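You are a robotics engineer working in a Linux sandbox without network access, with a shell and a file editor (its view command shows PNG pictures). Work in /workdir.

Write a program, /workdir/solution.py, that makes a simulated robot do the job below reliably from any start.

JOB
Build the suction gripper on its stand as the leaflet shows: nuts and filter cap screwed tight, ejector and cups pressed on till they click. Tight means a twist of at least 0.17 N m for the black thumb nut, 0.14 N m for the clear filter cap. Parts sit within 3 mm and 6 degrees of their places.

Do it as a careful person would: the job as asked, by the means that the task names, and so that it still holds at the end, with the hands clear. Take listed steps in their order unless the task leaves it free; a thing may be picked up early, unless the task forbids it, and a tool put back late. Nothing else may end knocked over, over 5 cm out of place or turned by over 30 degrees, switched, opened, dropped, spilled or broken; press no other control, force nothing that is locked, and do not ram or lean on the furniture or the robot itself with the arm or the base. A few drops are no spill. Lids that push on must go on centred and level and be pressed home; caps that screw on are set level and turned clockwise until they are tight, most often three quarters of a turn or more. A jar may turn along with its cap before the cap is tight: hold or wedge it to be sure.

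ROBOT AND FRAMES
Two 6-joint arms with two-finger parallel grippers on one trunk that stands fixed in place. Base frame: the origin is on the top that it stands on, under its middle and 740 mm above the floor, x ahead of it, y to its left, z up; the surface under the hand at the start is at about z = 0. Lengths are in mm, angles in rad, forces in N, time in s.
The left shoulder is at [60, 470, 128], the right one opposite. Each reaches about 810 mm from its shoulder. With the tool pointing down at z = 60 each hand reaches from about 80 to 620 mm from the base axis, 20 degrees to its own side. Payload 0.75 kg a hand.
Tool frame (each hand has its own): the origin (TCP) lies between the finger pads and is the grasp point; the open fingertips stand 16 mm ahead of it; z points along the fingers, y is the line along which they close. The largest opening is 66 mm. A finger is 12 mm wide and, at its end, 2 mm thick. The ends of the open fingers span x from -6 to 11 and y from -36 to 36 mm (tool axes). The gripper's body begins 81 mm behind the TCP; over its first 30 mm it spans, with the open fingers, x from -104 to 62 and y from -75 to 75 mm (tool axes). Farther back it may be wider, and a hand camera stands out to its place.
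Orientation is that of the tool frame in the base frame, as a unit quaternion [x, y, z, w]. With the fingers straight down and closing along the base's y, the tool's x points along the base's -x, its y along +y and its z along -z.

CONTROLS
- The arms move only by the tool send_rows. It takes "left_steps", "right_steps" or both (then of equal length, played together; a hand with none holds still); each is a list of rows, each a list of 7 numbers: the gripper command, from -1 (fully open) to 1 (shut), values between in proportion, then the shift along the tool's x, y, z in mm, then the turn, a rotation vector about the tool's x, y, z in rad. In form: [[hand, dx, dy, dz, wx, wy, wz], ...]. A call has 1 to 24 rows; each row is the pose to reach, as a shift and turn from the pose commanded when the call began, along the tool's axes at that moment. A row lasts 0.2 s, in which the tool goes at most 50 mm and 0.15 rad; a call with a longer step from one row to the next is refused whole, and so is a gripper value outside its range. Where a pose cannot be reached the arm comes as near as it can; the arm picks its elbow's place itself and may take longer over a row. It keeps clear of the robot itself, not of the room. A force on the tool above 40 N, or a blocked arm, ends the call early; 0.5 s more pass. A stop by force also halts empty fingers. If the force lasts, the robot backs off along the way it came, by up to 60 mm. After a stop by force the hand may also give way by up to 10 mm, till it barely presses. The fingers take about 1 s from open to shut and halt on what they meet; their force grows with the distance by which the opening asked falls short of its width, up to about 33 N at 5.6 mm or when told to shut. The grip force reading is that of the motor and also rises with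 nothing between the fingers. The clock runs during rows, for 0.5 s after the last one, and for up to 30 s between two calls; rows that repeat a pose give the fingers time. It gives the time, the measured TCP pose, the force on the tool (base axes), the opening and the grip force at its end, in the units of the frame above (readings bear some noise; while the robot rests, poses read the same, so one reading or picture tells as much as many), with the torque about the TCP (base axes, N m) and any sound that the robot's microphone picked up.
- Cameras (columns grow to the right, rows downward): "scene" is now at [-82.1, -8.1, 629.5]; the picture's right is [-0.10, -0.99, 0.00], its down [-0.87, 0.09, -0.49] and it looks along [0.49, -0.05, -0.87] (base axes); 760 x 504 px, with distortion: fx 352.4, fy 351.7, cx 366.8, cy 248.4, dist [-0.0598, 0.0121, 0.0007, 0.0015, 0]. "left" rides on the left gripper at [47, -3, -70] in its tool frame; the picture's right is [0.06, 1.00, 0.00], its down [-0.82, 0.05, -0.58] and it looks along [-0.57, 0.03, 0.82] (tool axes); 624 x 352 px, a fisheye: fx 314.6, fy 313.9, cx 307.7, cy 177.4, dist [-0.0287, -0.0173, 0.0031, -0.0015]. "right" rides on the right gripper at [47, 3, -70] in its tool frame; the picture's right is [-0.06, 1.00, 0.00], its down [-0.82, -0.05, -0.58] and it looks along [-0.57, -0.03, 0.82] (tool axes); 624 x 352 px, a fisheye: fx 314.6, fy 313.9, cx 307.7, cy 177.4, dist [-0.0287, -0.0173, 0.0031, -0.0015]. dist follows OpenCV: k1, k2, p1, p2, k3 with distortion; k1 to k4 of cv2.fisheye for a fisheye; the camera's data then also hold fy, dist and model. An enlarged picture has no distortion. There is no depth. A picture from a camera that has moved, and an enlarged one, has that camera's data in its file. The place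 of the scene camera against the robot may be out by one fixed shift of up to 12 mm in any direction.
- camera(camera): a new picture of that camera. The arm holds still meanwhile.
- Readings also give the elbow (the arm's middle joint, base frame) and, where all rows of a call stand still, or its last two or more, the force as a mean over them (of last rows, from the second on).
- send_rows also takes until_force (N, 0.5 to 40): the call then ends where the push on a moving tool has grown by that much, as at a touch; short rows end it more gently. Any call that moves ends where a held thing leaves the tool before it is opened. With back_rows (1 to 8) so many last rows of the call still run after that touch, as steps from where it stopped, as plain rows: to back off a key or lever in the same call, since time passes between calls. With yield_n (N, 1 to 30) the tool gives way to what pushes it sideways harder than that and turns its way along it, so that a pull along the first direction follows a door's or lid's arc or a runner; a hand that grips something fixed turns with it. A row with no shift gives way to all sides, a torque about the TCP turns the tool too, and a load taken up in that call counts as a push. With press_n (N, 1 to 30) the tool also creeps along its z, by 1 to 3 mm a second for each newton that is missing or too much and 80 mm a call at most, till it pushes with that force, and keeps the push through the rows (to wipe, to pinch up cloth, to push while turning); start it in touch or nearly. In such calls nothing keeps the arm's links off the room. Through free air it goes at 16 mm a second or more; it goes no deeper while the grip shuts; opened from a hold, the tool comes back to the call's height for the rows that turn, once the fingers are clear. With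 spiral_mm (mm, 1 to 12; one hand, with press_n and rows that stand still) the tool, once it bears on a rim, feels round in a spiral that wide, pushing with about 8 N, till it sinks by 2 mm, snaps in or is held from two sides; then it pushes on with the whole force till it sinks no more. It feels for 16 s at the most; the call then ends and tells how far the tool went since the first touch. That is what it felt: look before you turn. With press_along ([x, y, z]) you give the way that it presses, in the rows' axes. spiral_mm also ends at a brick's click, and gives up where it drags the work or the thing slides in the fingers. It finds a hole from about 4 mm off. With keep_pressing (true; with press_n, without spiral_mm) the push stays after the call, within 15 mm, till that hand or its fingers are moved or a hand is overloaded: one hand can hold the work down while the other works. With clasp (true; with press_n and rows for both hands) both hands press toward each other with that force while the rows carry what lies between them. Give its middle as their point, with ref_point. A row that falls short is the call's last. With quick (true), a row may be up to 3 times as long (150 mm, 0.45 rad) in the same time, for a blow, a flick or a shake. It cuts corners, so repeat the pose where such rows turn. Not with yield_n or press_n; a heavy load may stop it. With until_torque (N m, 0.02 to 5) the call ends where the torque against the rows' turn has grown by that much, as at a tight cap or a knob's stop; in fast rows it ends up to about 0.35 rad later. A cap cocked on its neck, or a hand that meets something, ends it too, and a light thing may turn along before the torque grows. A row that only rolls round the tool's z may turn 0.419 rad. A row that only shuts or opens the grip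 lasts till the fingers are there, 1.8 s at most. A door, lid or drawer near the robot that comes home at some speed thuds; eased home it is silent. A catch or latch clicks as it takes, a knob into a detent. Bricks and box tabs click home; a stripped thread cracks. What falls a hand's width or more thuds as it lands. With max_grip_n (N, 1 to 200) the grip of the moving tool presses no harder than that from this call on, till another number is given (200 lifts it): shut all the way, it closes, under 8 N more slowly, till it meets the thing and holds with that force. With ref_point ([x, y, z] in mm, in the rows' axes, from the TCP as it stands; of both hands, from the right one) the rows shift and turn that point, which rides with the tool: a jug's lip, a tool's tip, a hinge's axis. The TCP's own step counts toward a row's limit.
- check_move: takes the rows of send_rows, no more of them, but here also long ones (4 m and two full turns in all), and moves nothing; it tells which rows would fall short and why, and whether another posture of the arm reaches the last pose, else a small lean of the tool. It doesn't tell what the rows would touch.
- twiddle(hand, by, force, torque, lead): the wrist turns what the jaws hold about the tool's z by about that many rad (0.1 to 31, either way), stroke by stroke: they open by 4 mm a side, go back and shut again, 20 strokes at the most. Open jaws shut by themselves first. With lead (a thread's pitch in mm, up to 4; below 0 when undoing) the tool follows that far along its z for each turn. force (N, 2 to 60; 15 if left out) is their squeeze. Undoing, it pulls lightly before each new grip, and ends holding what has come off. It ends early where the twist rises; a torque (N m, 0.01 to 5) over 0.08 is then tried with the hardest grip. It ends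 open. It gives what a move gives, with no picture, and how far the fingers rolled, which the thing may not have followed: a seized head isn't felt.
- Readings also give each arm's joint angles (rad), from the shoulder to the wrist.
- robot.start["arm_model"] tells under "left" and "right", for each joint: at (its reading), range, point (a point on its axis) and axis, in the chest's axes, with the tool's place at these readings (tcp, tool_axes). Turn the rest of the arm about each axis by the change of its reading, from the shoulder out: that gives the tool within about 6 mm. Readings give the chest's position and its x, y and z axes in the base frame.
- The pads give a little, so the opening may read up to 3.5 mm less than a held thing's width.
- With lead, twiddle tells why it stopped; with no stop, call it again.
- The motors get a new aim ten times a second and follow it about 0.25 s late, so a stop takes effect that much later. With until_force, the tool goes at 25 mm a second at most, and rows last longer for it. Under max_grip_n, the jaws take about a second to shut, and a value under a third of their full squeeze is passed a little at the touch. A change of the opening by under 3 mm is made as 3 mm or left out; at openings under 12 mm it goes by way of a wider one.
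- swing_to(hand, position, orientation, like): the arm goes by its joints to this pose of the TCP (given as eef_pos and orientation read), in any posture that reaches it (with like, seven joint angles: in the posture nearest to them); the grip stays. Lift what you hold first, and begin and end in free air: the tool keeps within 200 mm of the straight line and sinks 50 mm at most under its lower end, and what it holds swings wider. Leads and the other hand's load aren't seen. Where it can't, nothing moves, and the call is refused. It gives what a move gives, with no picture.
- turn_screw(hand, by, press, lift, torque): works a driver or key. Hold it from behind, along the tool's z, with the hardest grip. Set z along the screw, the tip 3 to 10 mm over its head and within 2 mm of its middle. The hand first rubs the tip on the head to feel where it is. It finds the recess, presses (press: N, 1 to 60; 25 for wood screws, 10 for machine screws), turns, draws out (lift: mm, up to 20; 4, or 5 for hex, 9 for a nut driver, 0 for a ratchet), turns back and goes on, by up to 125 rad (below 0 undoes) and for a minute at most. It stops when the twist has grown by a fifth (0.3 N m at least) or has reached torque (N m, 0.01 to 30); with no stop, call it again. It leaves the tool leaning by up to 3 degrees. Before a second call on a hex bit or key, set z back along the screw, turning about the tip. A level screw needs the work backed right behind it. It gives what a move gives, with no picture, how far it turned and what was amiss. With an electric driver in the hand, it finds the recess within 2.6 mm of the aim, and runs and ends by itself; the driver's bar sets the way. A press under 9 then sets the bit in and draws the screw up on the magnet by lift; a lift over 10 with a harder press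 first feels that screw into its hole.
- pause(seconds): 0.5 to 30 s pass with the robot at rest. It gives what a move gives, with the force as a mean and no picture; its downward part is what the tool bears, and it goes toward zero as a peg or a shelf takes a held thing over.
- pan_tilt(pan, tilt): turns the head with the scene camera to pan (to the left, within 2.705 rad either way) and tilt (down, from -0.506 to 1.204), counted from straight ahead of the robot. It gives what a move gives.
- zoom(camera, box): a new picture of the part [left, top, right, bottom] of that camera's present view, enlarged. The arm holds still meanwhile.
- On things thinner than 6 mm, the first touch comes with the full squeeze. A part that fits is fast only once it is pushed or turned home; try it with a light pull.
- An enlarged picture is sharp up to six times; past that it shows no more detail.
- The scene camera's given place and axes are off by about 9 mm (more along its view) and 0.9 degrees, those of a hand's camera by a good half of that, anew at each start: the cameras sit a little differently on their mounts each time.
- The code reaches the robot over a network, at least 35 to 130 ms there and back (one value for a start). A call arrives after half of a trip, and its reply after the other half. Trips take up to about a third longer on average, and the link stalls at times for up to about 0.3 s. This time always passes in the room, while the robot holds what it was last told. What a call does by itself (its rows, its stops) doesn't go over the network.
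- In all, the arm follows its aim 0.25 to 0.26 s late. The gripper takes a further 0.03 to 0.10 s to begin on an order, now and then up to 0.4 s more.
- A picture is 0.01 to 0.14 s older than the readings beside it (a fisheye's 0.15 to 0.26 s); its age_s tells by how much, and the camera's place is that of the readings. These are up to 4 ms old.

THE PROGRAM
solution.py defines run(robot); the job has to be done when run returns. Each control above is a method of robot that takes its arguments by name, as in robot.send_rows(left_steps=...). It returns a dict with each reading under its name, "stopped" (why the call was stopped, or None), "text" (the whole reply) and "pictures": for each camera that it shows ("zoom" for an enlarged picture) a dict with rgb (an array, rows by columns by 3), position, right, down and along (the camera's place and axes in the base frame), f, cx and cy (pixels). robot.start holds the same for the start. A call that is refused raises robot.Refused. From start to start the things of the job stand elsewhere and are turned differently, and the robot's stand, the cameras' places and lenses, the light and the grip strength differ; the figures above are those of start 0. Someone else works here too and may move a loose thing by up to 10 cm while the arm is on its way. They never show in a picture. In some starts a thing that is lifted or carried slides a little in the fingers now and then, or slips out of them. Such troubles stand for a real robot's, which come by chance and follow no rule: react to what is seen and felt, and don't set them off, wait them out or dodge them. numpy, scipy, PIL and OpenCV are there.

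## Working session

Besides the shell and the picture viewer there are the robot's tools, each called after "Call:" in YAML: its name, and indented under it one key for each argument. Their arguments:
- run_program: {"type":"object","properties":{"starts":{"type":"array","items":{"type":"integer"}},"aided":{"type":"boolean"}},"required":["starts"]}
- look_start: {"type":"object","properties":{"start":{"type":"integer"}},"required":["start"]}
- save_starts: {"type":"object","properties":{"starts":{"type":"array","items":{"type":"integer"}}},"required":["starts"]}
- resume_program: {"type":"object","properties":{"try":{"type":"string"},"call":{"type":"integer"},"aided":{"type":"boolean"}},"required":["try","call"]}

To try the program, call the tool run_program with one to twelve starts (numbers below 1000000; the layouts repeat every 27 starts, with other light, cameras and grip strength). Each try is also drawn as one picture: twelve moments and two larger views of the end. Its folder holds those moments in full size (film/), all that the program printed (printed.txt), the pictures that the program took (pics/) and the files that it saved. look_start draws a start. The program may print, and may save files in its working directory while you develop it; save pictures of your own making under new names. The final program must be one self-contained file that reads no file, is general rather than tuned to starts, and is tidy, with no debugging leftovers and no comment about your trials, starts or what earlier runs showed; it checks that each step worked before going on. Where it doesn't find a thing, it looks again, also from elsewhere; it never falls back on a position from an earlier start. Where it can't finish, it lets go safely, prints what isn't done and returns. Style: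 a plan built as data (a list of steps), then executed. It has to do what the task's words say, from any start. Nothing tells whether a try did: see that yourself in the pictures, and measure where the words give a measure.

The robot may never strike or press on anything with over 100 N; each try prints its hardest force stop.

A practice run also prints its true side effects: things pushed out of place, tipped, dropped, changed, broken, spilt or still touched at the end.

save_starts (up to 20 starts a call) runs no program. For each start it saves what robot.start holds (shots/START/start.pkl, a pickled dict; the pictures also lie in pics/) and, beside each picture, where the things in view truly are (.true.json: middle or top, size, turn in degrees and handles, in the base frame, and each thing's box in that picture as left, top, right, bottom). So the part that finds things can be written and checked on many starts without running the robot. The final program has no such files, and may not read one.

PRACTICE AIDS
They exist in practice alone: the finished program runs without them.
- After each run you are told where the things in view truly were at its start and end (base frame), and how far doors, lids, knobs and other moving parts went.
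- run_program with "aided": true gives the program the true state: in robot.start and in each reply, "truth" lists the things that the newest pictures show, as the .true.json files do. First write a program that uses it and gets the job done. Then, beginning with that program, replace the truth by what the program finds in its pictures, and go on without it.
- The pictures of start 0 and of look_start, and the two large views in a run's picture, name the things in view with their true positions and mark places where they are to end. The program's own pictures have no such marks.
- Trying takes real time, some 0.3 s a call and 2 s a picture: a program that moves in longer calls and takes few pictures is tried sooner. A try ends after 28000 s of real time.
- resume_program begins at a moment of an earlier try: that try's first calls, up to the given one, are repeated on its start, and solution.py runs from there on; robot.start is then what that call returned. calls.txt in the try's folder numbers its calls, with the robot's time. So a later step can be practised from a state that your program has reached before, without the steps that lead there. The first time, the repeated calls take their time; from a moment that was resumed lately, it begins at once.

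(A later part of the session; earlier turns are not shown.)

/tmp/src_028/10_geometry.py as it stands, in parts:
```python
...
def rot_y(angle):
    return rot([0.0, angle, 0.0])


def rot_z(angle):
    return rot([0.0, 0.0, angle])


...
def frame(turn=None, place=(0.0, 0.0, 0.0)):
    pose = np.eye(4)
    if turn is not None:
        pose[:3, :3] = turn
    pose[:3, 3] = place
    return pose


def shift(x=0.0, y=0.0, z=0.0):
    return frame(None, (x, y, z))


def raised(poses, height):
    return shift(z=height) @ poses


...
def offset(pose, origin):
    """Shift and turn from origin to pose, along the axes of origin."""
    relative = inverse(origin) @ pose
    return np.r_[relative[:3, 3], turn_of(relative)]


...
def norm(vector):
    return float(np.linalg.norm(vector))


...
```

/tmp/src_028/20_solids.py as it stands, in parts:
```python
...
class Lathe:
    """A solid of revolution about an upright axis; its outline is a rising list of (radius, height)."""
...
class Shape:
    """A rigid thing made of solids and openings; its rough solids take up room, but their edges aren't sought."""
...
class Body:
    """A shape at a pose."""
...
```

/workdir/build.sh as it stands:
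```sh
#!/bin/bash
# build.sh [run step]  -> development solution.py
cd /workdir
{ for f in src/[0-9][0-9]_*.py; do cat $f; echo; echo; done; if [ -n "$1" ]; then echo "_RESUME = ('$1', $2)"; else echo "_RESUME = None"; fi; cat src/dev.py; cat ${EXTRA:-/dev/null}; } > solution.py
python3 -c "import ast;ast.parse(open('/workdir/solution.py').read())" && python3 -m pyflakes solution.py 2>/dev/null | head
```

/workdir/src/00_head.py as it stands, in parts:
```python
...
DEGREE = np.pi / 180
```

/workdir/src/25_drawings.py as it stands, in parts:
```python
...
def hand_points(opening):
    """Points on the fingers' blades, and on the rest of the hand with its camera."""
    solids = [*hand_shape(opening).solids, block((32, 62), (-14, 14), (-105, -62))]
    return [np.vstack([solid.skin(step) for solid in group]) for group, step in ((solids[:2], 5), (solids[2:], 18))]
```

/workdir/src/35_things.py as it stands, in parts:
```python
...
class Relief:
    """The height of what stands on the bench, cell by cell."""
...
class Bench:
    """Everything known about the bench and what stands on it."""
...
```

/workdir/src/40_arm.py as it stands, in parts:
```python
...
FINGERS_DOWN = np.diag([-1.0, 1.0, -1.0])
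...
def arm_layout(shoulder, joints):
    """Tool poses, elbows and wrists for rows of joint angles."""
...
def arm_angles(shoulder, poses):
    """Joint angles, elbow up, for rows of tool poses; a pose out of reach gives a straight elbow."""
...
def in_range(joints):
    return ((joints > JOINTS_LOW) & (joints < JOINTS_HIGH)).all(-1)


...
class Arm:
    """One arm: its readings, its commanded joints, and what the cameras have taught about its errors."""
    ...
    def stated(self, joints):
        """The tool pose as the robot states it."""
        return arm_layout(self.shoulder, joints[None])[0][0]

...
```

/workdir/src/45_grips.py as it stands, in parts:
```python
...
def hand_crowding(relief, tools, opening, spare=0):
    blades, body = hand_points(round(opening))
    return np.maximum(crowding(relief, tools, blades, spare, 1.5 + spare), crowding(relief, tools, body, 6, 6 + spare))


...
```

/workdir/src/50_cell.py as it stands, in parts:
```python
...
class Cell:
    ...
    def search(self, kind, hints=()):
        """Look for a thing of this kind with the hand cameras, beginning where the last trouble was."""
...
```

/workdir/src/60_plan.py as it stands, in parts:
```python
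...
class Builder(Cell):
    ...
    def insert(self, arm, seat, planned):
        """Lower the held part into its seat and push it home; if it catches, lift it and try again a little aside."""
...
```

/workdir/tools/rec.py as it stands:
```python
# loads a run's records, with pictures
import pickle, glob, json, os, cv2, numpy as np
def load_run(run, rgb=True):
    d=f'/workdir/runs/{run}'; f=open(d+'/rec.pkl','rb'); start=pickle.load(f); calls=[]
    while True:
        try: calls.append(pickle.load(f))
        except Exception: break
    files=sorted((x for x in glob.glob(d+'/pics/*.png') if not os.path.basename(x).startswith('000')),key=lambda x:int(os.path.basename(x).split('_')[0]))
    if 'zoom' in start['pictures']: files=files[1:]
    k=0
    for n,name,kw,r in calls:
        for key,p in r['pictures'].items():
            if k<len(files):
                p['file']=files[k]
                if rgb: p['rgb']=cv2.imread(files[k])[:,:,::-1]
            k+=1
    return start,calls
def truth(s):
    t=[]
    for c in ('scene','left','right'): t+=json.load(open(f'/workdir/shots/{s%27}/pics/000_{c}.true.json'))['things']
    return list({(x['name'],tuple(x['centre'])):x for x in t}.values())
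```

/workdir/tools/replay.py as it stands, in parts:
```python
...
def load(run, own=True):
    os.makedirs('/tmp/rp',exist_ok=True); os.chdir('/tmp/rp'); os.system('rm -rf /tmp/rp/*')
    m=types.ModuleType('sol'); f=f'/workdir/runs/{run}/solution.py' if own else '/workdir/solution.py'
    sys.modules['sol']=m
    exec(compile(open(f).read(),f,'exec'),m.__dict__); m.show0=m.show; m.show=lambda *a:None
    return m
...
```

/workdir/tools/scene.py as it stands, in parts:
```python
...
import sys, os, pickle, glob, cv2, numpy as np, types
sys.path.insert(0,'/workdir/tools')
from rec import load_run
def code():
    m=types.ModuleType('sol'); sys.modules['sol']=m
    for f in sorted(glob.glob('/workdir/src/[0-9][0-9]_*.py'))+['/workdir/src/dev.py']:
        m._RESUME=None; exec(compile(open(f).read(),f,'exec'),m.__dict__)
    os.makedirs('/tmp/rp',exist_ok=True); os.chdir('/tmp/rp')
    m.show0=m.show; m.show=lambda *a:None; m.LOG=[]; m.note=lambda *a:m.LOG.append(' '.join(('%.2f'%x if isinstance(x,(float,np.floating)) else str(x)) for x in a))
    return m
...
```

View /tmp/a.png

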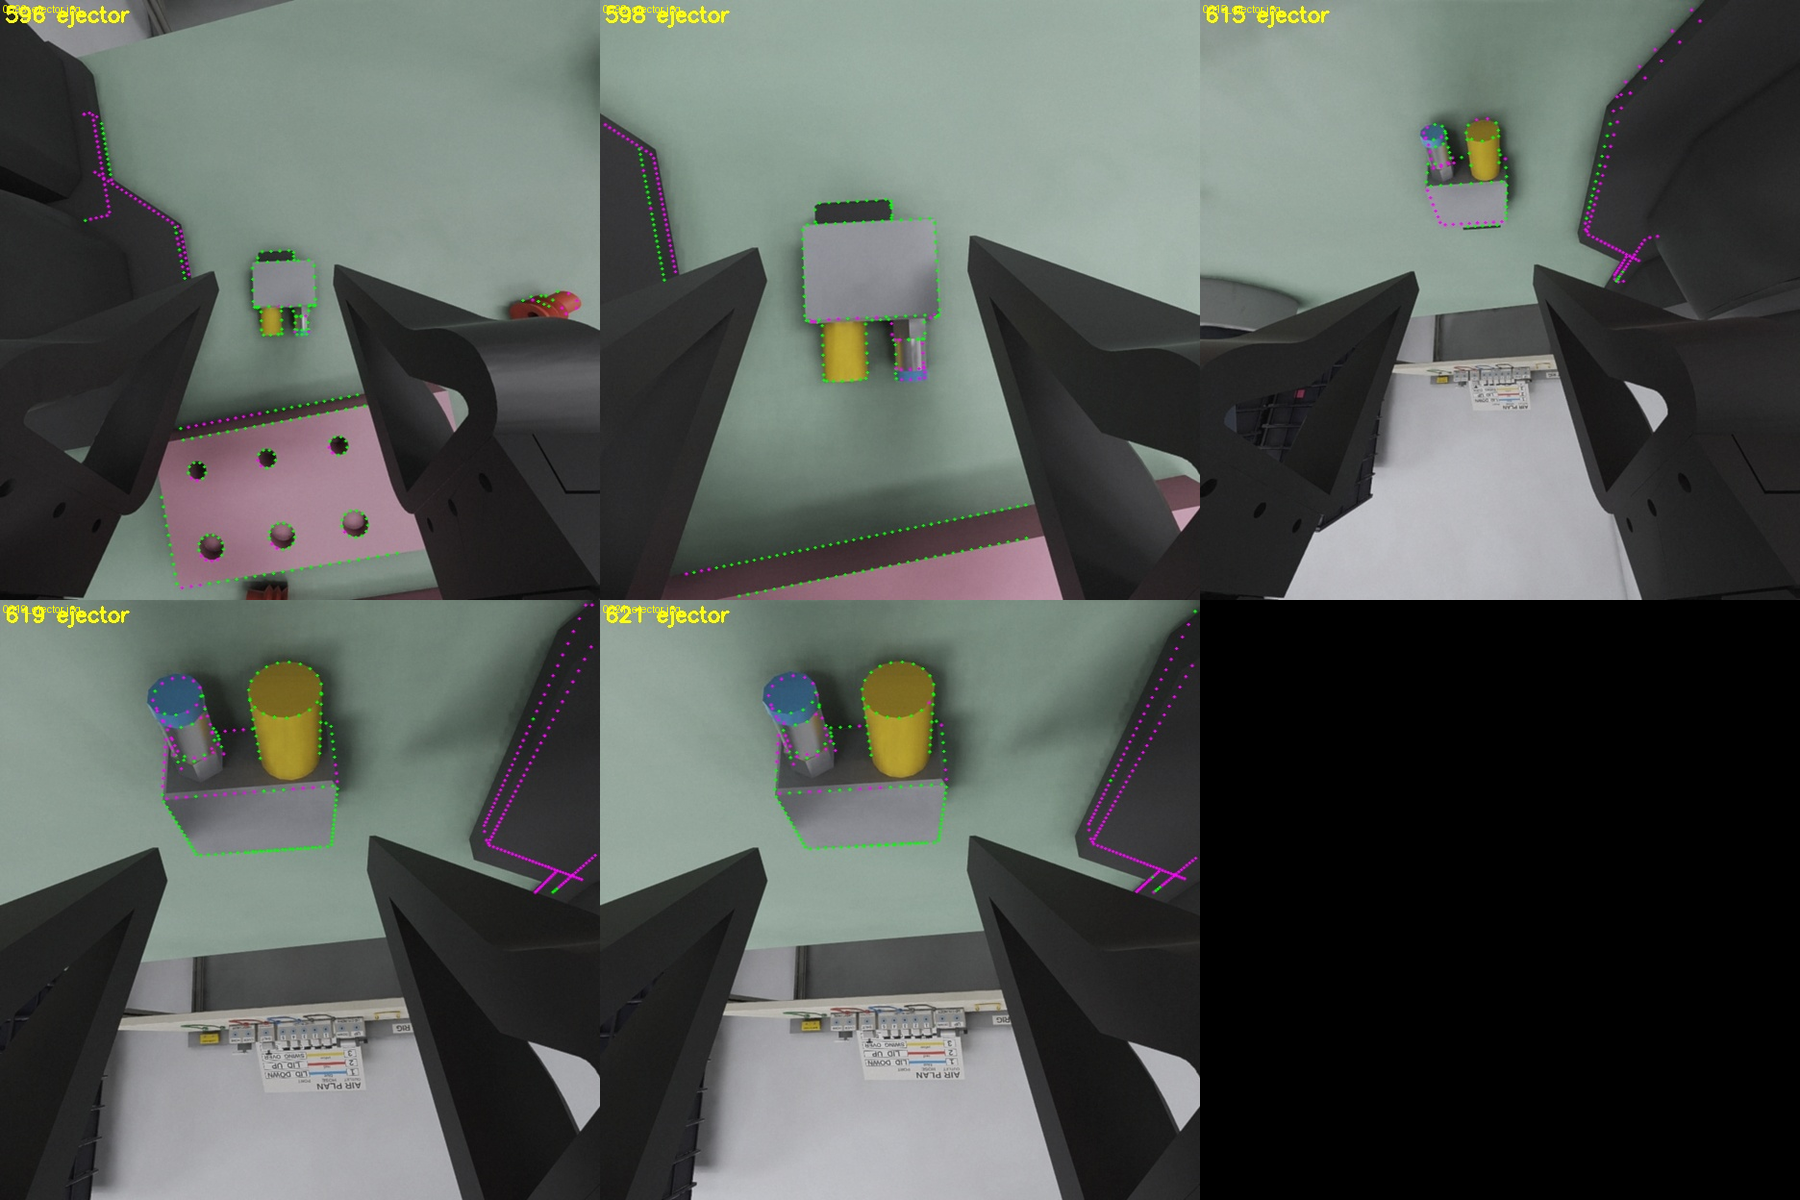

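```bash
cd /workdir; grep -E "^\[(59[5-9]|60[01]|622) " runs/031_start30/log.txt | cut -c1-330; python3 - <<'E'
import pickle,numpy as np
f=open('/workdir/runs/031_start30/rec.pkl','rb'); st=pickle.load(f)
print([ (j['range']) for j in st['arm_model']['right']['joints']] if isinstance(st['arm_model']['right'],dict) and 'joints' in st['arm_model']['right'] else st['arm_model']['right'])
while True:
    try: n,name,kw,d=pickle.load(f)
    except EOFError: break
    if n in (597,599,622,642): print(n,d['right_joint angles'],d['right_eef_pos'],d['right_wrist_force'],d['right_elbow'],len(kw['right_steps']),np.round(kw['right_steps'][-1],1))
E
```

```text
[595 996s c60]   move right cost 0.87 [  89. -302.   72.] [ 2.4  1.7  1.9  0.5 -0.6  0.7]
[596 996s c61]   localise 0.94 swl [ 0.6 -2.1 -1.8 -0.6  0.1  0.2]
[596 996s c61]   refind ejector [0.7] [-0.3  0.9  1.2 -0.2 -0.2  0.1] TRUE+1.6,-1.6,-1.2/t90~89
[597 998s c61]    settle [ 0.5 -0.   0.6  0.5  0.   0.1]
[598 998s c61]   refind ejector [0.76] [ 0.4 -0.2 -0.4 -0.3 -1.7 -0.2] TRUE+1.2,-1.4,-0.7/t90~88
[599 999s c61] TEXT send_rows right hand out of reach, approached as far as the arm can: row 3 (row 3: the arm would meet the robot's body; short by 8.0 mm and 0.017 rad)
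[599 999s c61]   at grip [-0.4  0.6 22.9  0.4  1.8  0.2]
[600 1000s c61]   shut 0.00 25.30 [-0.6  0.6 22.3  0.6  1.6  0.5]
[601 1002s c61] TROUBLE the fingers didn't close on the ejector as they should 
[622 1027s c62] TEXT send_rows right hand out of reach, approached as far as the arm can: row 2 (row 2: the arm would meet the robot's body; short by 5.0 mm and 0.0 rad)
[622 1027s c62]   at grip [ 0.7  1.  19.9  0.1 -0.3  0.1]
{'at': [0.6353, -0.19914, 0.0, 1.64131, 0.00035, 1.71845, 0.63129], 'range': [[-3.05433, 3.05433], [-1.81514, 1.22173], [0.0, 0.0], [0.03491, 3.10669], [-3.05433, 3.05433], [-1.8326, 2.19911], [-3.05433, 3.05433]], 'point': [[60.0, -470.0, -48.0], [60.0, -470.0, 0.0], [60.0, -470.0, 0.0], [59.2, -470.6, 305.9], [218.9, -352.9, 331.5], [298.7, -294.0, 344.3], [297.1, -295.2, 239.6]], 'axis': [[0.0, 0.0, 1.0], [-0.5934, 0.8049, 0.0], [0.0, 0.0, 0.0], [-0.5934, 0.8049, 0.0], [0.7982, 0.5886, 0.1282], [-0.5935, 0.8048, 0.0004], [-0.0156, -0.011, -0.9998]], 'slides': [False, False, False, False, False, False, False], 'tcp': [295.7, -296.2, 144.6], 'tool_axes': [[-0.9999, -0.0033, 0.0148], [-0.0034, 0.9999, -0.011], [-0.0148, -0.011, -0.9998]]}
597 [0.792, -0.169, 0.0, 2.615, 0.607, 1.114, 0.611] [88.3, -295.6, 41.6] [0.1, 0.1, 1.4] [66.0, -464.1, 433.9] 7 [ -0.6 -13.4  -0.7  23.3  -0.    0.    0. ]
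599 [0.799, -0.154, 0.0, 2.618, 0.611, 1.098, 0.611] [87.6, -295.3, 37.4] [0.0, 0.1, 2.4] [69.1, -460.9, 434.2] 7 [ -0.6 -14.3  -1.6  22.2   0.   -0.    0. ]
622 [0.817, -0.171, 0.0, 2.632, 0.623, 1.08, -2.52] [83.7, -294.3, 37.9] [0.1, 0.2, 1.2] [64.9, -465.0, 434.0] 6 [-0.6 14.1  2.8 18.  -0.   0.   0. ]
642 [0.815, -0.173, 0.0, 2.634, 0.625, 1.086, -2.519] [82.9, -295.3, 38.0] [-0.5, -0.3, 0.4] [64.9, -465.0, 433.9] 6 [-0.6 14.7  1.7 17.5  0.   0.   0. ]
```

```bash
cd /workdir; grep -l "robot's body" runs/*/log.txt | while read f; do echo $f $(grep -c "robot's body" $f); done; grep -h -o -E "\(row [0-9]+: [^;)]*" runs/*/log.txt | sed -E 's/row [0-9]+: //; s/[0-9.]+/N/g' | sort | uniq -c; ls exp; cat > exp/self.py <<'E'
def run(robot):
    import pickle
    arm = Arm(robot, 'right'); rng = np.random.default_rng(0); out = []
    origin = arm.stated(arm.joints)
    while len(out) < 700:
        near_mast = len(out) % 4 == 3
        a = rng.uniform(-0.6, 2.0); r = rng.uniform(110, 240)
        p = arm.shoulder * [1, 1, 0] + [r * np.cos(a), r * np.sin(a), rng.uniform(10, 60)]
        if near_mast: a = rng.uniform(-1.7, 0.6); r = rng.uniform(70, 200); p = np.array([r * np.cos(a), r * np.sin(a), rng.uniform(10, 60)])
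        t = rng.uniform(0, 50) * DEGREE; b = rng.uniform(0, 2 * np.pi)
        pose = frame(rot_z(b) @ rot_y(t * rng.choice([-1, 1])) @ FINGERS_DOWN, p)
        j = arm_angles(arm.shoulder, pose[None])[0]
        if not in_range(j): continue
        path = np.linspace(arm.joints, arm_angles(arm.shoulder, raised(pose, 150)[None])[0], 8)[1:]
        poses = [*arm_layout(arm.shoulder, path)[0], raised(pose, 60), pose]
        try: rep = robot.check_move(right_steps=[[-0.3, *offset(q, origin).tolist()] for q in poses])
        except robot.Refused as e: print(e); continue
        out.append((pose, j, rep['text']))
    pickle.dump(out, open('self.pkl', 'wb'))
    for o in out[:3]: print(o[2][:400])
E
EXTRA=exp/self.py ./build.sh
```

```text
runs/031_start30/log.txt 8
     44 (joint N at its end (N is at the shoulder
      8 (the arm would meet the robot's body
base0.py
e1.py
e10.py
e2.py
e3.py
e4.py
e5.py
e6.py
e7.py
e8.py
e9.py
t1.py
t2.py
t3.py
t4.py
t5.py
```

Call:
run_program:
  starts: [30]

```text
start 30: the program ran to its end; ended at 29 s after 700 calls; force stops 0; side effects: none; picture: runs/032_start30/film.png
truly, at the start (base frame, mm): blue manifold middle [75.0, 235.0, 23.0], turned -104.0 degrees; keeper plate middle [227.0, 306.0, 16.0], turned -127.0 degrees; white filter middle [330.0, -162.0, 11.0], turned 82.0 degrees; brass plunger middle [95.0, -42.0, 28.0], turned -163.0 degrees; brass plunger middle [395.0, -218.0, 28.0], turned -71.0 degrees; brass plunger middle [46.0, -66.0, 28.0], turned 167.0 degrees; brass plunger middle [297.0, -463.0, 28.0], turned -155.0 degrees; black thumb nut middle [272.0, -187.0, 8.0], turned -147.0 degrees; black thumb nut middle [382.0, -459.0, 8.0], turned 170.0 degrees; clear filter cap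 middle [348.0, -21.0, 18.0], turned 131.0 degrees; vacuum ejector middle [85.0, -302.0, 9.0], turned -20.0 degrees; red suction cup middle [130.0, -138.0, 10.0], turned 104.0 degrees; red suction cup middle [286.0, -355.0, 10.0], turned -11.0 degrees; red suction cup middle [187.0, -176.0, 10.0], turned 40.0 degrees; red suction cup middle [333.0, -416.0, 24.0], turned 24.0 degrees; fittings holder middle [330.0, -310.0, 7.0], turned -90.0 degrees
truly, at the end (base frame, mm): blue manifold middle [75.0, 235.0, 23.0], turned -104.0 degrees; keeper plate middle [227.0, 306.0, 16.0], turned -127.0 degrees; white filter middle [330.0, -162.0, 11.0], turned 82.0 degrees; brass plunger middle [95.0, -42.0, 28.0], turned -163.0 degrees; brass plunger middle [395.0, -218.0, 28.0], turned -71.0 degrees; brass plunger middle [46.0, -66.0, 28.0], turned 167.0 degrees; brass plunger middle [297.0, -463.0, 28.0], turned -155.0 degrees; black thumb nut middle [272.0, -187.0, 8.0], turned -147.0 degrees; black thumb nut middle [382.0, -459.0, 8.0], turned 170.0 degrees; clear filter cap middle [348.0, -21.0, 18.0], turned 131.0 degrees; vacuum ejector middle [85.0, -302.0, 9.0], turned -20.0 degrees; red suction cup middle [130.0, -138.0, 10.0], turned 104.0 degrees; red suction cup middle [286.0, -355.0, 10.0], turned -11.0 degrees; red suction cup middle [187.0, -176.0, 10.0], turned 40.0 degrees; red suction cup middle [333.0, -416.0, 24.0], turned 24.0 degrees; fittings holder middle [330.0, -310.0, 7.0], turned -90.0 degrees
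right hand would fall short: row 9 (row 9: the arm would meet the robot's body; short by 58.0 mm and 0.0 rad; no clear posture reaches the last pose from here; it does with the tool turned by [-0.489, -0.209, -0.017] rad about the base axes)
right hand would fall short: row 9 (row 9: the arm would meet the robot's body; short by 6.0 mm and 0.0 rad; no clear posture reaches the last pose from here; it does with the tool turned by [-0.07, 0.157, 0.192] rad about the base axes)
every row is in reach
```

```bash
cd /workdir; grep -h -E "at its end" runs/03*/log.txt | sed -E 's/.*\(row [0-9]+: //' | cut -c1-140 | head -8; grep -c "at its end" runs/03*/log.txt; cat > /tmp/s.py <<'E'
import pickle,numpy as np,re,sys
sys.path.insert(0,'/workdir/tools')
from scene import code
m=code()
O=pickle.load(open('/workdir/runs/032_start30/self.pkl','rb'))
P=np.array([o[0] for o in O]); J=np.array([o[1] for o in O]); bad=np.array(["robot's body" in o[2] for o in O]); other=np.array(['short' in o[2] for o in O])&~bad
mast=np.arange(len(O))%4==3
print(bad.sum(),other.sum(),bad[mast].sum(),mast.sum())
for o in np.array(O,object)[other][:3]: print(o[2][:200])
sh=np.array([60,-470,0.])
import matplotlib; matplotlib.use('Agg'); import matplotlib.pyplot as plt
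fig,ax=plt.subplots(2,3,figsize=(15,9))
for row,(sel,c) in enumerate(((~mast,sh),(mast,0*sh))):
  for k,back in enumerate((0,80,160)):
    Q=P[:,:3,3]-back*P[:,:3,2]-c
    ax[row,k].scatter(np.hypot(Q[sel,0],Q[sel,1]),Q[sel,2],c=np.where(bad[sel],'r','g'),s=10); ax[row,k].grid(); ax[row,k].set_title(str(back))
plt.tight_layout(); plt.savefig('/tmp/a.png',dpi=80)
E
python3 /tmp/s.py
```

```text
joint 5 at its end (1 is at the shoulder); short by 6.0 mm and 0.0 rad) / stops so far: 27, the hardest at 47 N
joint 5 at its end (1 is at the shoulder); short by 13.0 mm and 0.017 rad) / stops so far: 27, the hardest at 47 N
joint 5 at its end (1 is at the shoulder); short by 12.0 mm and 0.017 rad) / stops so far: 27, the hardest at 47 N
joint 5 at its end (1 is at the shoulder); short by 7.0 mm and 0.0 rad) / stops so far: 27, the hardest at 47 N
joint 5 at its end (1 is at the shoulder); short by 13.0 mm and 0.017 rad) / stops so far: 27, the hardest at 47 N
joint 5 at its end (1 is at the shoulder); short by 7.0 mm and 0.0 rad) / stops so far: 27, the hardest at 47 N
joint 5 at its end (1 is at the shoulder); short by 4.0 mm and 0.0 rad) / stops so far: 27, the hardest at 47 N
joint 5 at its end (1 is at the shoulder); short by 7.0 mm and 0.0 rad) / stops so far: 27, the hardest at 47 N
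runs/030_start28/log.txt:0
runs/030_start32/log.txt:0
runs/031_start27/log.txt:0
runs/031_start29/log.txt:0
runs/031_start30/log.txt:0
runs/031_start31/log.txt:0
runs/031_start33/log.txt:0
runs/031_start34/log.txt:0
runs/031_start35/log.txt:0
runs/031_start36/log.txt:0
runs/031_start37/log.txt:0
runs/031_start38/log.txt:0
runs/031_start39/log.txt:0
runs/031_start40/log.txt:41
197 103 32 175
right hand would fall short: row 6, 7, 8, 9 (row 6: joint 6 at its end (1 is at the shoulder); short by 18.0 mm and 1.518 rad; no clear posture reaches the last pose from here; it does with the tool t
right hand would fall short: row 7, 8, 9 (row 7: joint 6 at its end (1 is at the shoulder); short by 12.0 mm and 1.902 rad; no clear posture reaches the last pose from here; it does with the tool turn
right hand would fall short: row 7 (row 7: the arm is stretched; short by 10.0 mm and 0.017 rad; another posture of the arm reaches the last pose)Traceback (most recent call last):
  File "/tmp/s.py", line 11, in <module>
    import matplotlib; matplotlib.use('Agg'); import matplotlib.pyplot as plt
    ^^^^^^^^^^^^^^^^^
ModuleNotFoundError: No module named 'matplotlib'
```

View /tmp/a.png

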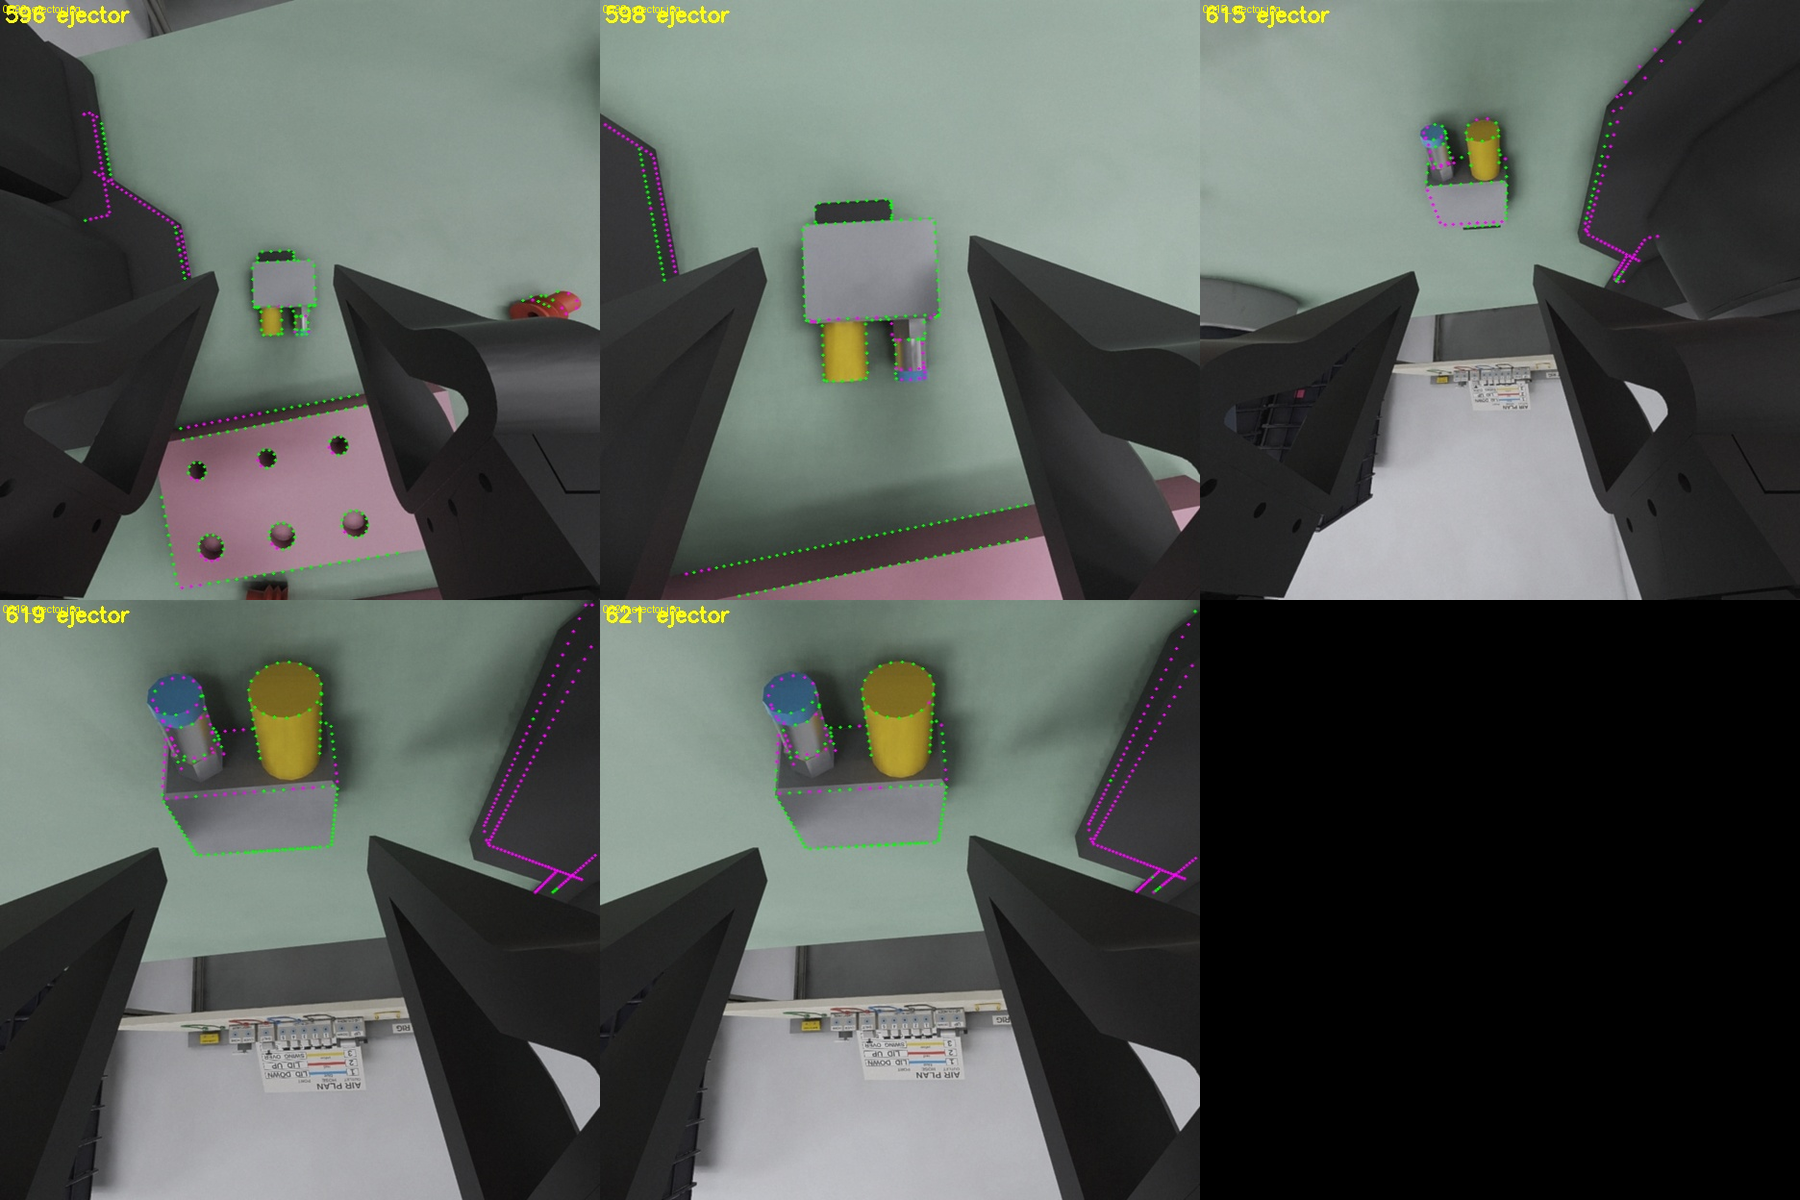

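```bash
cd /workdir; cat > /tmp/s.py <<'E'
import pickle,numpy as np,re,sys,itertools
sys.path.insert(0,'/workdir/tools')
from scene import code
m=code()
O=pickle.load(open('/workdir/runs/032_start30/self.pkl','rb'))
P=np.array([o[0] for o in O]); bad=np.array(["robot's body" in o[2] for o in O]); other=np.array(['short' in o[2] for o in O])&~bad
mast=np.arange(len(O))%4==3
sh=np.array([60,-470,0.])
def best(f,b):
    o=np.argsort(f); f,b=f[o],b[o]
    err=np.r_[0,np.cumsum(~b)]+(b.sum()-np.r_[0,np.cumsum(b)]); k=err.argmin()
    return err[k],round(f[min(k,len(f)-1)],1),round(f[b].max(),1),round(f[~b].min(),1)
B=m.Bench(); rel=m.Relief(B.fixtures)
for name,sel,c in (('base',~mast&~other,sh),('mast',mast&~other,0*sh)):
    Q=P[sel]; b=bad[sel]; print(name,sel.sum(),b.sum())
    own=np.isinf(m.hand_crowding(rel,Q,43)); print(' own model inf',own.sum(),'bad not caught',(b&~own).sum(), 'costs',np.unique(m.hand_crowding(rel,Q,43)[b&~own],return_counts=True))
    res=[]
    for back in range(-10,200,10):
        X=Q[:,:3,3]-back*Q[:,:3,2]-c
        res.append((best(np.hypot(X[:,0],X[:,1]),b),'axis',back))
    bl,bo=m.hand_points(43)
    for nm,pts in (('blades',bl),('all',np.vstack([bl,bo]))):
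      W=pts@Q[:,:3,:3].transpose(0,2,1)+Q[:,None,:3,3]-c
      for h in (10,20,40,60,80,100,130,160,200):
        r=np.hypot(W[...,0],W[...,1]); res.append((best(np.hypot(r,np.maximum(W[...,2]-h,0)).min(1),b),nm+' capsule',h))
        for R in (40,70,100):
          res.append((best(np.hypot(np.maximum(r-R,0),np.maximum(W[...,2]-h,0)).min(1),b),nm+' cyl',h,R))
          res.append((best(np.linalg.norm(np.maximum(np.abs(W)-[R,R,h],0),axis=2).min(1),b),nm+' box',h,R))
    for r in sorted(res,key=lambda r:r[0][0])[:8]: print('  ',r)
E
python3 /tmp/s.py
```

```text
base 474 165
 own model inf 126 bad not caught 89 costs (array([0. , 0.1, 0.3, 0.8, 2. , 5. ]), array([47, 16, 10,  2,  5,  9]))
   ((np.int64(12), np.float64(21.0), np.float64(28.6), np.float64(14.9)), 'all cyl', 60, 100)
   ((np.int64(15), np.float64(53.5), np.float64(64.7), np.float64(46.0)), 'all cyl', 40, 70)
   ((np.int64(16), np.float64(15.1), np.float64(23.8), np.float64(6.3)), 'all cyl', 80, 100)
   ((np.int64(18), np.float64(75.7), np.float64(79.4), np.float64(60.7)), 'all box', 40, 40)
   ((np.int64(18), np.float64(47.8), np.float64(54.8), np.float64(35.6)), 'all cyl', 60, 70)
   ((np.int64(20), np.float64(88.9), np.float64(100.7), np.float64(76.1)), 'all cyl', 20, 40)
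   ((np.int64(21), np.float64(81.7), np.float64(90.5), np.float64(69.7)), 'all cyl', 40, 40)
   ((np.int64(21), np.float64(69.3), np.float64(76.5), np.float64(45.1)), 'all box', 60, 40)
mast 123 32
 own model inf 60 bad not caught 0 costs (array([], dtype=float64), array([], dtype=int64))
   ((np.int64(6), np.float64(50.3), np.float64(81.2), np.float64(50.3)), 'all capsule', 40)
   ((np.int64(6), np.float64(37.4), np.float64(56.1), np.float64(26.3)), 'all capsule', 80)
   ((np.int64(6), np.float64(35.2), np.float64(51.4), np.float64(20.1)), 'all capsule', 100)
   ((np.int64(6), np.float64(30.1), np.float64(51.4), np.float64(18.5)), 'all capsule', 130)
   ((np.int64(7), np.float64(92.1), np.float64(152.2), np.float64(92.1)), 'axis', 60)
   ((np.int64(7), np.float64(59.7), np.float64(92.1), np.float64(58.7)), 'all capsule', 20)
   ((np.int64(7), np.float64(40.2), np.float64(69.9), np.float64(40.2)), 'all capsule', 60)
   ((np.int64(7), np.float64(3.1), np.float64(26.5), np.float64(0.0)), 'all cyl', 80, 40)
```

```bash
cd /workdir; sed -i '/^for name,sel,c in/,$d' /tmp/s.py; cat >> /tmp/s.py <<'E'
sel=~mast&~other; Q=P[sel]; b=bad[sel]; own=np.isinf(m.hand_crowding(rel,Q,43))
for R,H in itertools.product((112,116,120,124),(60,70,80)):
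    g=m.Body(m.Shape(m.Lathe([(R,0),(R,H)]),spacing=3),m.shift(60,-470))
    c=m.hand_crowding(m.Relief(B.fixtures+[g]),Q,43)
    print(R,H,'bad: finite',(b&np.isfinite(c)).sum(),'cheap',(b&(c<1)).sum(),' good: lost',(~b&~own&np.isinf(c)).sum(),'dear',(~b&~own&(c>1)).sum(),'of',(~b&~own).sum())
E
python3 /tmp/s.py; sed -n 1,177p src/20_solids.py | grep -n "class \|def " 
```

```text
112 60 bad: finite 20 cheap 12  good: lost 1 dear 6 of 259
112 70 bad: finite 11 cheap 2  good: lost 5 dear 14 of 259
112 80 bad: finite 4 cheap 1  good: lost 13 dear 27 of 259
116 60 bad: finite 13 cheap 6  good: lost 5 dear 12 of 259
116 70 bad: finite 3 cheap 0  good: lost 12 dear 21 of 259
116 80 bad: finite 1 cheap 0  good: lost 26 dear 37 of 259
120 60 bad: finite 7 cheap 2  good: lost 11 dear 21 of 259
120 70 bad: finite 1 cheap 0  good: lost 21 dear 40 of 259
120 80 bad: finite 0 cheap 0  good: lost 36 dear 59 of 259
124 60 bad: finite 4 cheap 2  good: lost 20 dear 34 of 259
124 70 bad: finite 0 cheap 0  good: lost 39 dear 53 of 259
124 80 bad: finite 0 cheap 0  good: lost 57 dear 72 of 259
6:class Prism:
9:    def __init__(self, corners, paint="plain"):
22:    def edges(self, eye, step):
28:    def hides(self, points, rays):
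35:    def skin(self, step):
46:def block(x, y, z, paint="plain"):
50:class Lathe:
53:    def __init__(self, outline, paint="plain", at=(0.0, 0.0)):
64:    def edges(self, eye, step):
85:    def hides(self, points, rays):
98:    def skin(self, step):
107:class Opening:
110:    def __init__(self, at, size, paint="plain", facing=1):
113:    def edges(self, eye, step):
126:def circle(radius, z, step):
132:def line_edge(a, b, out, step, paint):
138:class Shape:
141:    def __init__(self, *pieces, rough=(), spacing=2.5):
150:    def edges(self, eye, step):
155:    def hides(self, points, eye):
165:class Body:
168:    def __init__(self, shape, pose):
172:    def middle(self):
176:    def skin(self):
```

```bash
cd /workdir; cat > tools/st.py <<'E'
import re,sys,glob,collections,numpy as np
# per insertion: the sequence of events
runs=[r for a in sys.argv[2:] for r in sorted(glob.glob('/workdir/runs/'+a))]; kind=sys.argv[1]
for r in runs:
    out=[];cur=None
    for l in open(r+'/log.txt'):
        l=re.sub(r'\[ +','[',l)
        if 'STEP' in l and 'screw' not in l and re.search(kind+r'( \d)?( plate| on the stand)?$',l.strip()): cur=[l.split()[0][1:]]; out.append(cur); continue
        if 'STEP' in l: cur=None
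        if cur is None: continue
        g=re.search(r'seen \w+ \[([^\]]*)\] ?(TRUE\S*)?',l)
        if g:
            v=np.array(g[1].split(),float); t=re.findall(r'[-+]?[\d.]+',g[2]) if g[2] else None
            cur.append('h%.0f'%v[2]+('(%.0f)'%(v[2]+float(t[2])) if t and abs(float(t[2]))>1.5 else '')+('b%.0f'%np.hypot(*v[:2]) if np.hypot(*v[:2])>2.5 else '')+('t%.0f'%np.hypot(*v[3:5]) if np.hypot(*v[3:5])>3 else ''))
        g=re.search(r'circle \w+ (\d) (\S+)',l)
        if g: cur.append('o'+g[1]+('!' if float(g[2])<-2 else ''))
        if 'SNAP' in l and 'press 0' not in l: cur.append('SNAP'+l.split('press')[1].split()[0])
        if 'press 0' in l and 'SNAP' not in l: cur.append('P')
        if 'TROUBLE' in l: cur.append('TROUBLE')
        if 'passed its limit' in l and 'STOPPED' in l: cur.append('FORCE')
        g=re.search(r'seated \w+ \[([^\]]*)\] ?(TRUE\S*)?',l)
        if g: cur.append('=%.0f'%float(g[1].split()[2])+(' '+g[2].split('/')[1].split('~')[0] if g[2] else ''))
    print(r[-11:],' | '.join(' '.join(c) for c in out)[:330])
E
for k in manifold 'plunger' keeper nut; do echo "-- $k"; python3 tools/st.py $k '030*' '031*'; done
```

```text
-- manifold
030_start28 71
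030_start32 88
031_start27 29 h0b3 =-0
031_start29 49 h1 =0
031_start30 29 h0b7 h1b3 h15b3 o1! h2b3 =1
031_start31 49 h0 =-0
031_start33 52 h-0b3 h-0b3 h1b3 =0
031_start34 29 h1 =-0
031_start35 50 h1 =1
031_start36 69 h0 =-0
031_start37 90 h0 =0
031_start38 52 h1b3 =1
031_start39 51 h14 o1! h0 =-0
031_start40 45 h14 o1! h3b3 o1 o3 o5 h3b3 o1 o3 o5 h16b3 o1! h14b5t5 o1 o3! h4 o1! h-3b3 =-0
-- plunger
030_start28 112 | 175 | 215 | 248
030_start32 118 | 144 | 173 | 199
031_start27 64 h-0 =-1 t0 | 100 h0 =-2 t0 | 130 h-0 =-1 t0 | 159 h0 =0 t0
031_start29 76 h-0 =-2 t0 | 102 h-0 =-1 t0 | 133 h0 =-0 t0 | 169 h-0 =-0 t0
031_start30 86 h-0 =-2 t0 | 116 h-0 =-2 t0 | 152 h-0 =-2 t0 | 180 h-0 =-0 t0
031_start31 74 h0 =0 t0 | 102 h-0 =-1 t0 | 131 h1 =-1 t0 | 161 h-0 =-1 t0
031_start33 111 h-0 =-2 t0 | 135 h-0 =-1 t0 | 162 h0 =-0 t0 | 190 h0 =0 t0
031_start34 63 h-0 =-1 t0 | 88 h0 =-1 t0 | 122 h0 =-0 t0 | 148 h-0 =-0 t0
031_start35 78 h0 =-1 t0 | 113 h-0 =-1 t0 | 149 h-0 =-0 t0 | 178 h-1 =-1 t0
031_start36 103 h-0 =-2 t0 | 127 h1 =-1 t0 | 160 h12 o1 o3 o5! h0 =-0 t0 | 194 h-0 =-1 t0
031_start37 116 h-0 =-2 t0 | 144 h0 =-1 t0 | 173 h2 =-1 t0 | 204 h0 =0 t0
031_start38 92 h12 o1 o3 o5 h-0 =-2 t0 | 134 h-0 =-2 t0 | 161 h-0 =-1 t0 | 189 h12 o1 o3 o5 h0 =-1 t0
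031_start39 85 h-0 =-2 t0 | 115 h-0 =-1 t0 | 148 h0 =-0 t0 | 177 h12b3 o1 o3 o5 h-1 =-1 t0
031_start40 137 h6 o1! h5 FORCE o1! h4 o1 o3! TROUBLE | 184 FORCE FORCE FORCE h34b13t3 o1! h30b13 o1! h25b16 o1! h20b19t4 o1! FORCE FORCE h21(23)b10 o1! h19b15 o1 o3! h13b18 FORCE o1 o3! h9b21 o1 o3! FORCE FORCE FORCE h34b12 o1! h30b13 o1! h26b16t3 o1! h21b15t3 o1 o3 o5 FORCE FORCE FORCE h34b11 o1! h30b13t3 o1! h26b14t4 o1! h22b19t4 o1! FOR
-- keeper
030_start28 274
030_start32 239
031_start27 199 h2 =1 t0
031_start29 197 h0 =1 t0
031_start30 208 h9 o1 o3! h0 =1 t0
031_start31 187 h30 o1 o3! h0 =0 t0
031_start33 219 h1 =1 t0
031_start34 181 h9 o1! h-1b3 =0 t0
031_start35 214 h32 o1 o3 o5 h7 o1! h0 =0 t0
031_start36 226 h9 o1 o3! h1 =1 t0
031_start37 236 h8 o1! h-0 =0 t0
031_start38 233 h9 o1! h0 =1 t0
031_start39 222 h8 o1! h0 =0 t0
031_start40 
-- nut
030_start28 313 | 341
030_start32 275 | 304
031_start27 242 h7 =7 t0 | 284 h6 =7 t0
031_start29 237 h5 =8 t0 | 267 h6 =8 t0
031_start30 246 h5 =6 t0 | 281 h6 =7 t0
031_start31 227 h10 =8 t0 | 250 h6 =8 t0
031_start33 253 h6 =7 t0 | 278 h6 =7 t0
031_start34 222 h6 =7 t0 | 247 h6t3 =8 t0
031_start35 270 h6 =8 t0 | 298 h6 =8 t0
031_start36 265 h7 =7 t0 | 289 h5 =8 t0
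031_start37 275 h6 =7 t0 | 303 h6 =8 t0
031_start38 282 h13 o1 o3 o5 h14(16) o1 o3 o5 h16(18) o1 o3 o5 h12(14)b3 o1 o3 o5! h4(7)b3 =6 t0 | 370 h6 =8 t0
031_start39 263 h15b3 o1 o3 o5 h13 o1 o3 o5 h14 o1 o3 o5 h15 o1 o3 o5 h15b3 o1 o3 o5 h6 =7 t0 | 383 h6 =7 t0
031_start40 
```

```bash
cd /workdir; for k in filter cap ejector cup; do echo "-- $k"; python3 tools/st.py $k '030*' '031*' | cut -c1-260; done
```

```text
-- filter
030_start28 531 P
030_start32 494 P
031_start27 480 h3 P h-1 =-2 t0
031_start29 423 h-1 P h-1 =-0 t0
031_start30 488 h-1 P h-1 =-0 t0
031_start31 406 h-1 P h-1 =-1 t0
031_start33 501 h-1 P h-1 =-1 t0
031_start34 437 h-4(0) P h-4(0) h17(20) o1 o3! h15(18)b4 o1 o3 o5! h1(6) P h-4(0)t3 h19(23)t4 o1! h2(5)b17t15 h6(9)b12t15 o1! h3(6)b21t14 h14(18)b8 o1! h2b33t6 h4(7)b20t8 TROUBLE | 633 h13b4 o1! h12b4t11 o1! h5b11t19 h6b4 o1 o3! h-6b9 h-6 P h-6 h-6 P h-6 h-6b4
031_start35 511 h-1 P h-1 =-1 t0
031_start36 503 h-1 P h-1 =-2 t0
031_start37 486 h-1 P h-2(0) =-1 t0
031_start38 544 h-1 P h-1 =-1 t0
031_start39 613 h-1 P h-1 =-0 t0
031_start40 
-- cap
030_start28 569
030_start32 532 TROUBLE | 579 TROUBLE | 599 TROUBLE | 745 TROUBLE | 851 TROUBLE | 961 TROUBLE | 1016 TROUBLE | 1164 TROUBLE
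031_start27 524 h6 =5 t0
031_start29 461 h5 =5 t0
031_start30 527 h5 =5 t0
031_start31 445 h5 =2 t0
031_start33 540 h5 =5 t0
031_start34 
031_start35 553 h5 =6 t0 | 630 h20(15)b3 o1! h13(9)b11t3 o1 o3! h7b19 h15b5 o1! h9(7)b12t5 o1 o3! h8(5)b19t5 h16b5 o1! h8b6t3 h21(17) o1 o3! h19(15)b7 o1! h10(8)b14 o1 o3 o5! h7b20t4 TROUBLE | 768 h-8(13)b3 h-8(16)b4 h-7(16)b6 h-6(16)b5 h-5(16)b5 h38(60) o1 o3
031_start36 548 h5 =5 t0
031_start37 525 h6 =5 t0
031_start38 582 h6 =5 t0 | 642 h5 =5 t0
031_start39 653 h5 =5 t0
031_start40 
-- ejector
030_start28 646 SNAP20
030_start32 
031_start27 594 h7t4 SNAP16 =0 t1
031_start29 531 h7 SNAP28 =2 t2
031_start30 594 TROUBLE | 612 TROUBLE | 636 TROUBLE | 656 TROUBLE | 675 TROUBLE | 693 TROUBLE | 719 h6t3 SNAP16 =2 t2
031_start31 522 h8b3 h5 SNAP24 =1 t1
031_start33 604 h8 SNAP28 =1 t1
031_start34 
031_start35 1040 TROUBLE | 1053 h-11 h-9b3 h-9 h-7 h-8 h-9 TROUBLE | 1192 h-8 h-4b3 h-7 h-12 h-8 h-11 TROUBLE | 1302 h-6 P h-12b3 h-8b3 h-9 h-9 h-7 h-9 TROUBLE | 1441 h-9 h-10 h-11 h-8 h-8b3 h-7b3 TROUBLE | 1560 h-7 h-11 h-10 h-8 h-9 h-8b3 TROUBLE | 1683 h-7 h
031_start36 629 h8 SNAP20 =1 t3
031_start37 601 h9 SNAP28 =2 t2
031_start38 750 h8 SNAP16 =1 t1
031_start39 723 h8 SNAP24 =1 t1
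031_start40 
-- cup
030_start28 705 SNAP20 | 738 SNAP24 | 795 SNAP24 | 830 SNAP20
030_start32 
031_start27 632 h6 SNAP24 =-1 t2 | 672 h6 SNAP24 =0 t2 | 713 h6t3 SNAP20 =-0 t4 | 789 h7 SNAP24 =-1 t2
031_start29 563 h6t4 SNAP28 =-1 t3 | 601 h7 SNAP16 =-0 t0 | 631 h7 SNAP20 =-1 t1 | 663 h6 SNAP20 =-0 t1
031_start30 783 h6 SNAP20 =0 t0 | 818 h6 SNAP20 =1 t2 | 863 h6 SNAP24 =-1 t2 | 897 h6 SNAP16 =0 t3
031_start31 599 h7 SNAP20 =-0 t1 | 633 h6t6 h6 SNAP20 =1 t3 | 681 h6 SNAP24 =-1 t2 | 715 FORCE h7 SNAP20 =0 t3
031_start33 663 h6 SNAP24 =-1 t3 | 699 h7t5 h7t4 SNAP20 =-1 t4 | 754 h6 SNAP20 =-0 t1 | 811 h8 SNAP20 =1 t3
031_start34 
031_start35 
031_start36 666 h10 SNAP24 =1 t2 | 696 h6 SNAP20 =-0 t3 | 729 h6t6 h6t9 h8 SNAP20 =-0 t1 | 796 h6 SNAP20 =-0 t3
031_start37 638 h7t4 h7t4 h7t5 h6 SNAP24 =-1 t2 | 706 h6 SNAP20 =-1 t1 | 741 h7 SNAP20 =1 t1 | 775 h7t3 SNAP16 =-0 t4
031_start38 810 h5 SNAP24 =-1 t2 | 847 h6 SNAP20 =-0 t2 | 908 h7t3 SNAP24 =-2 t3 | 966 h8t3 SNAP20 =-0 t2
031_start39 757 h6 SNAP16 =0 t2 | 789 h6 SNAP20 =-0 t3 | 825 h6 SNAP20 =-0 t3 | 857 h6 SNAP20 =0 t2
031_start40 
```

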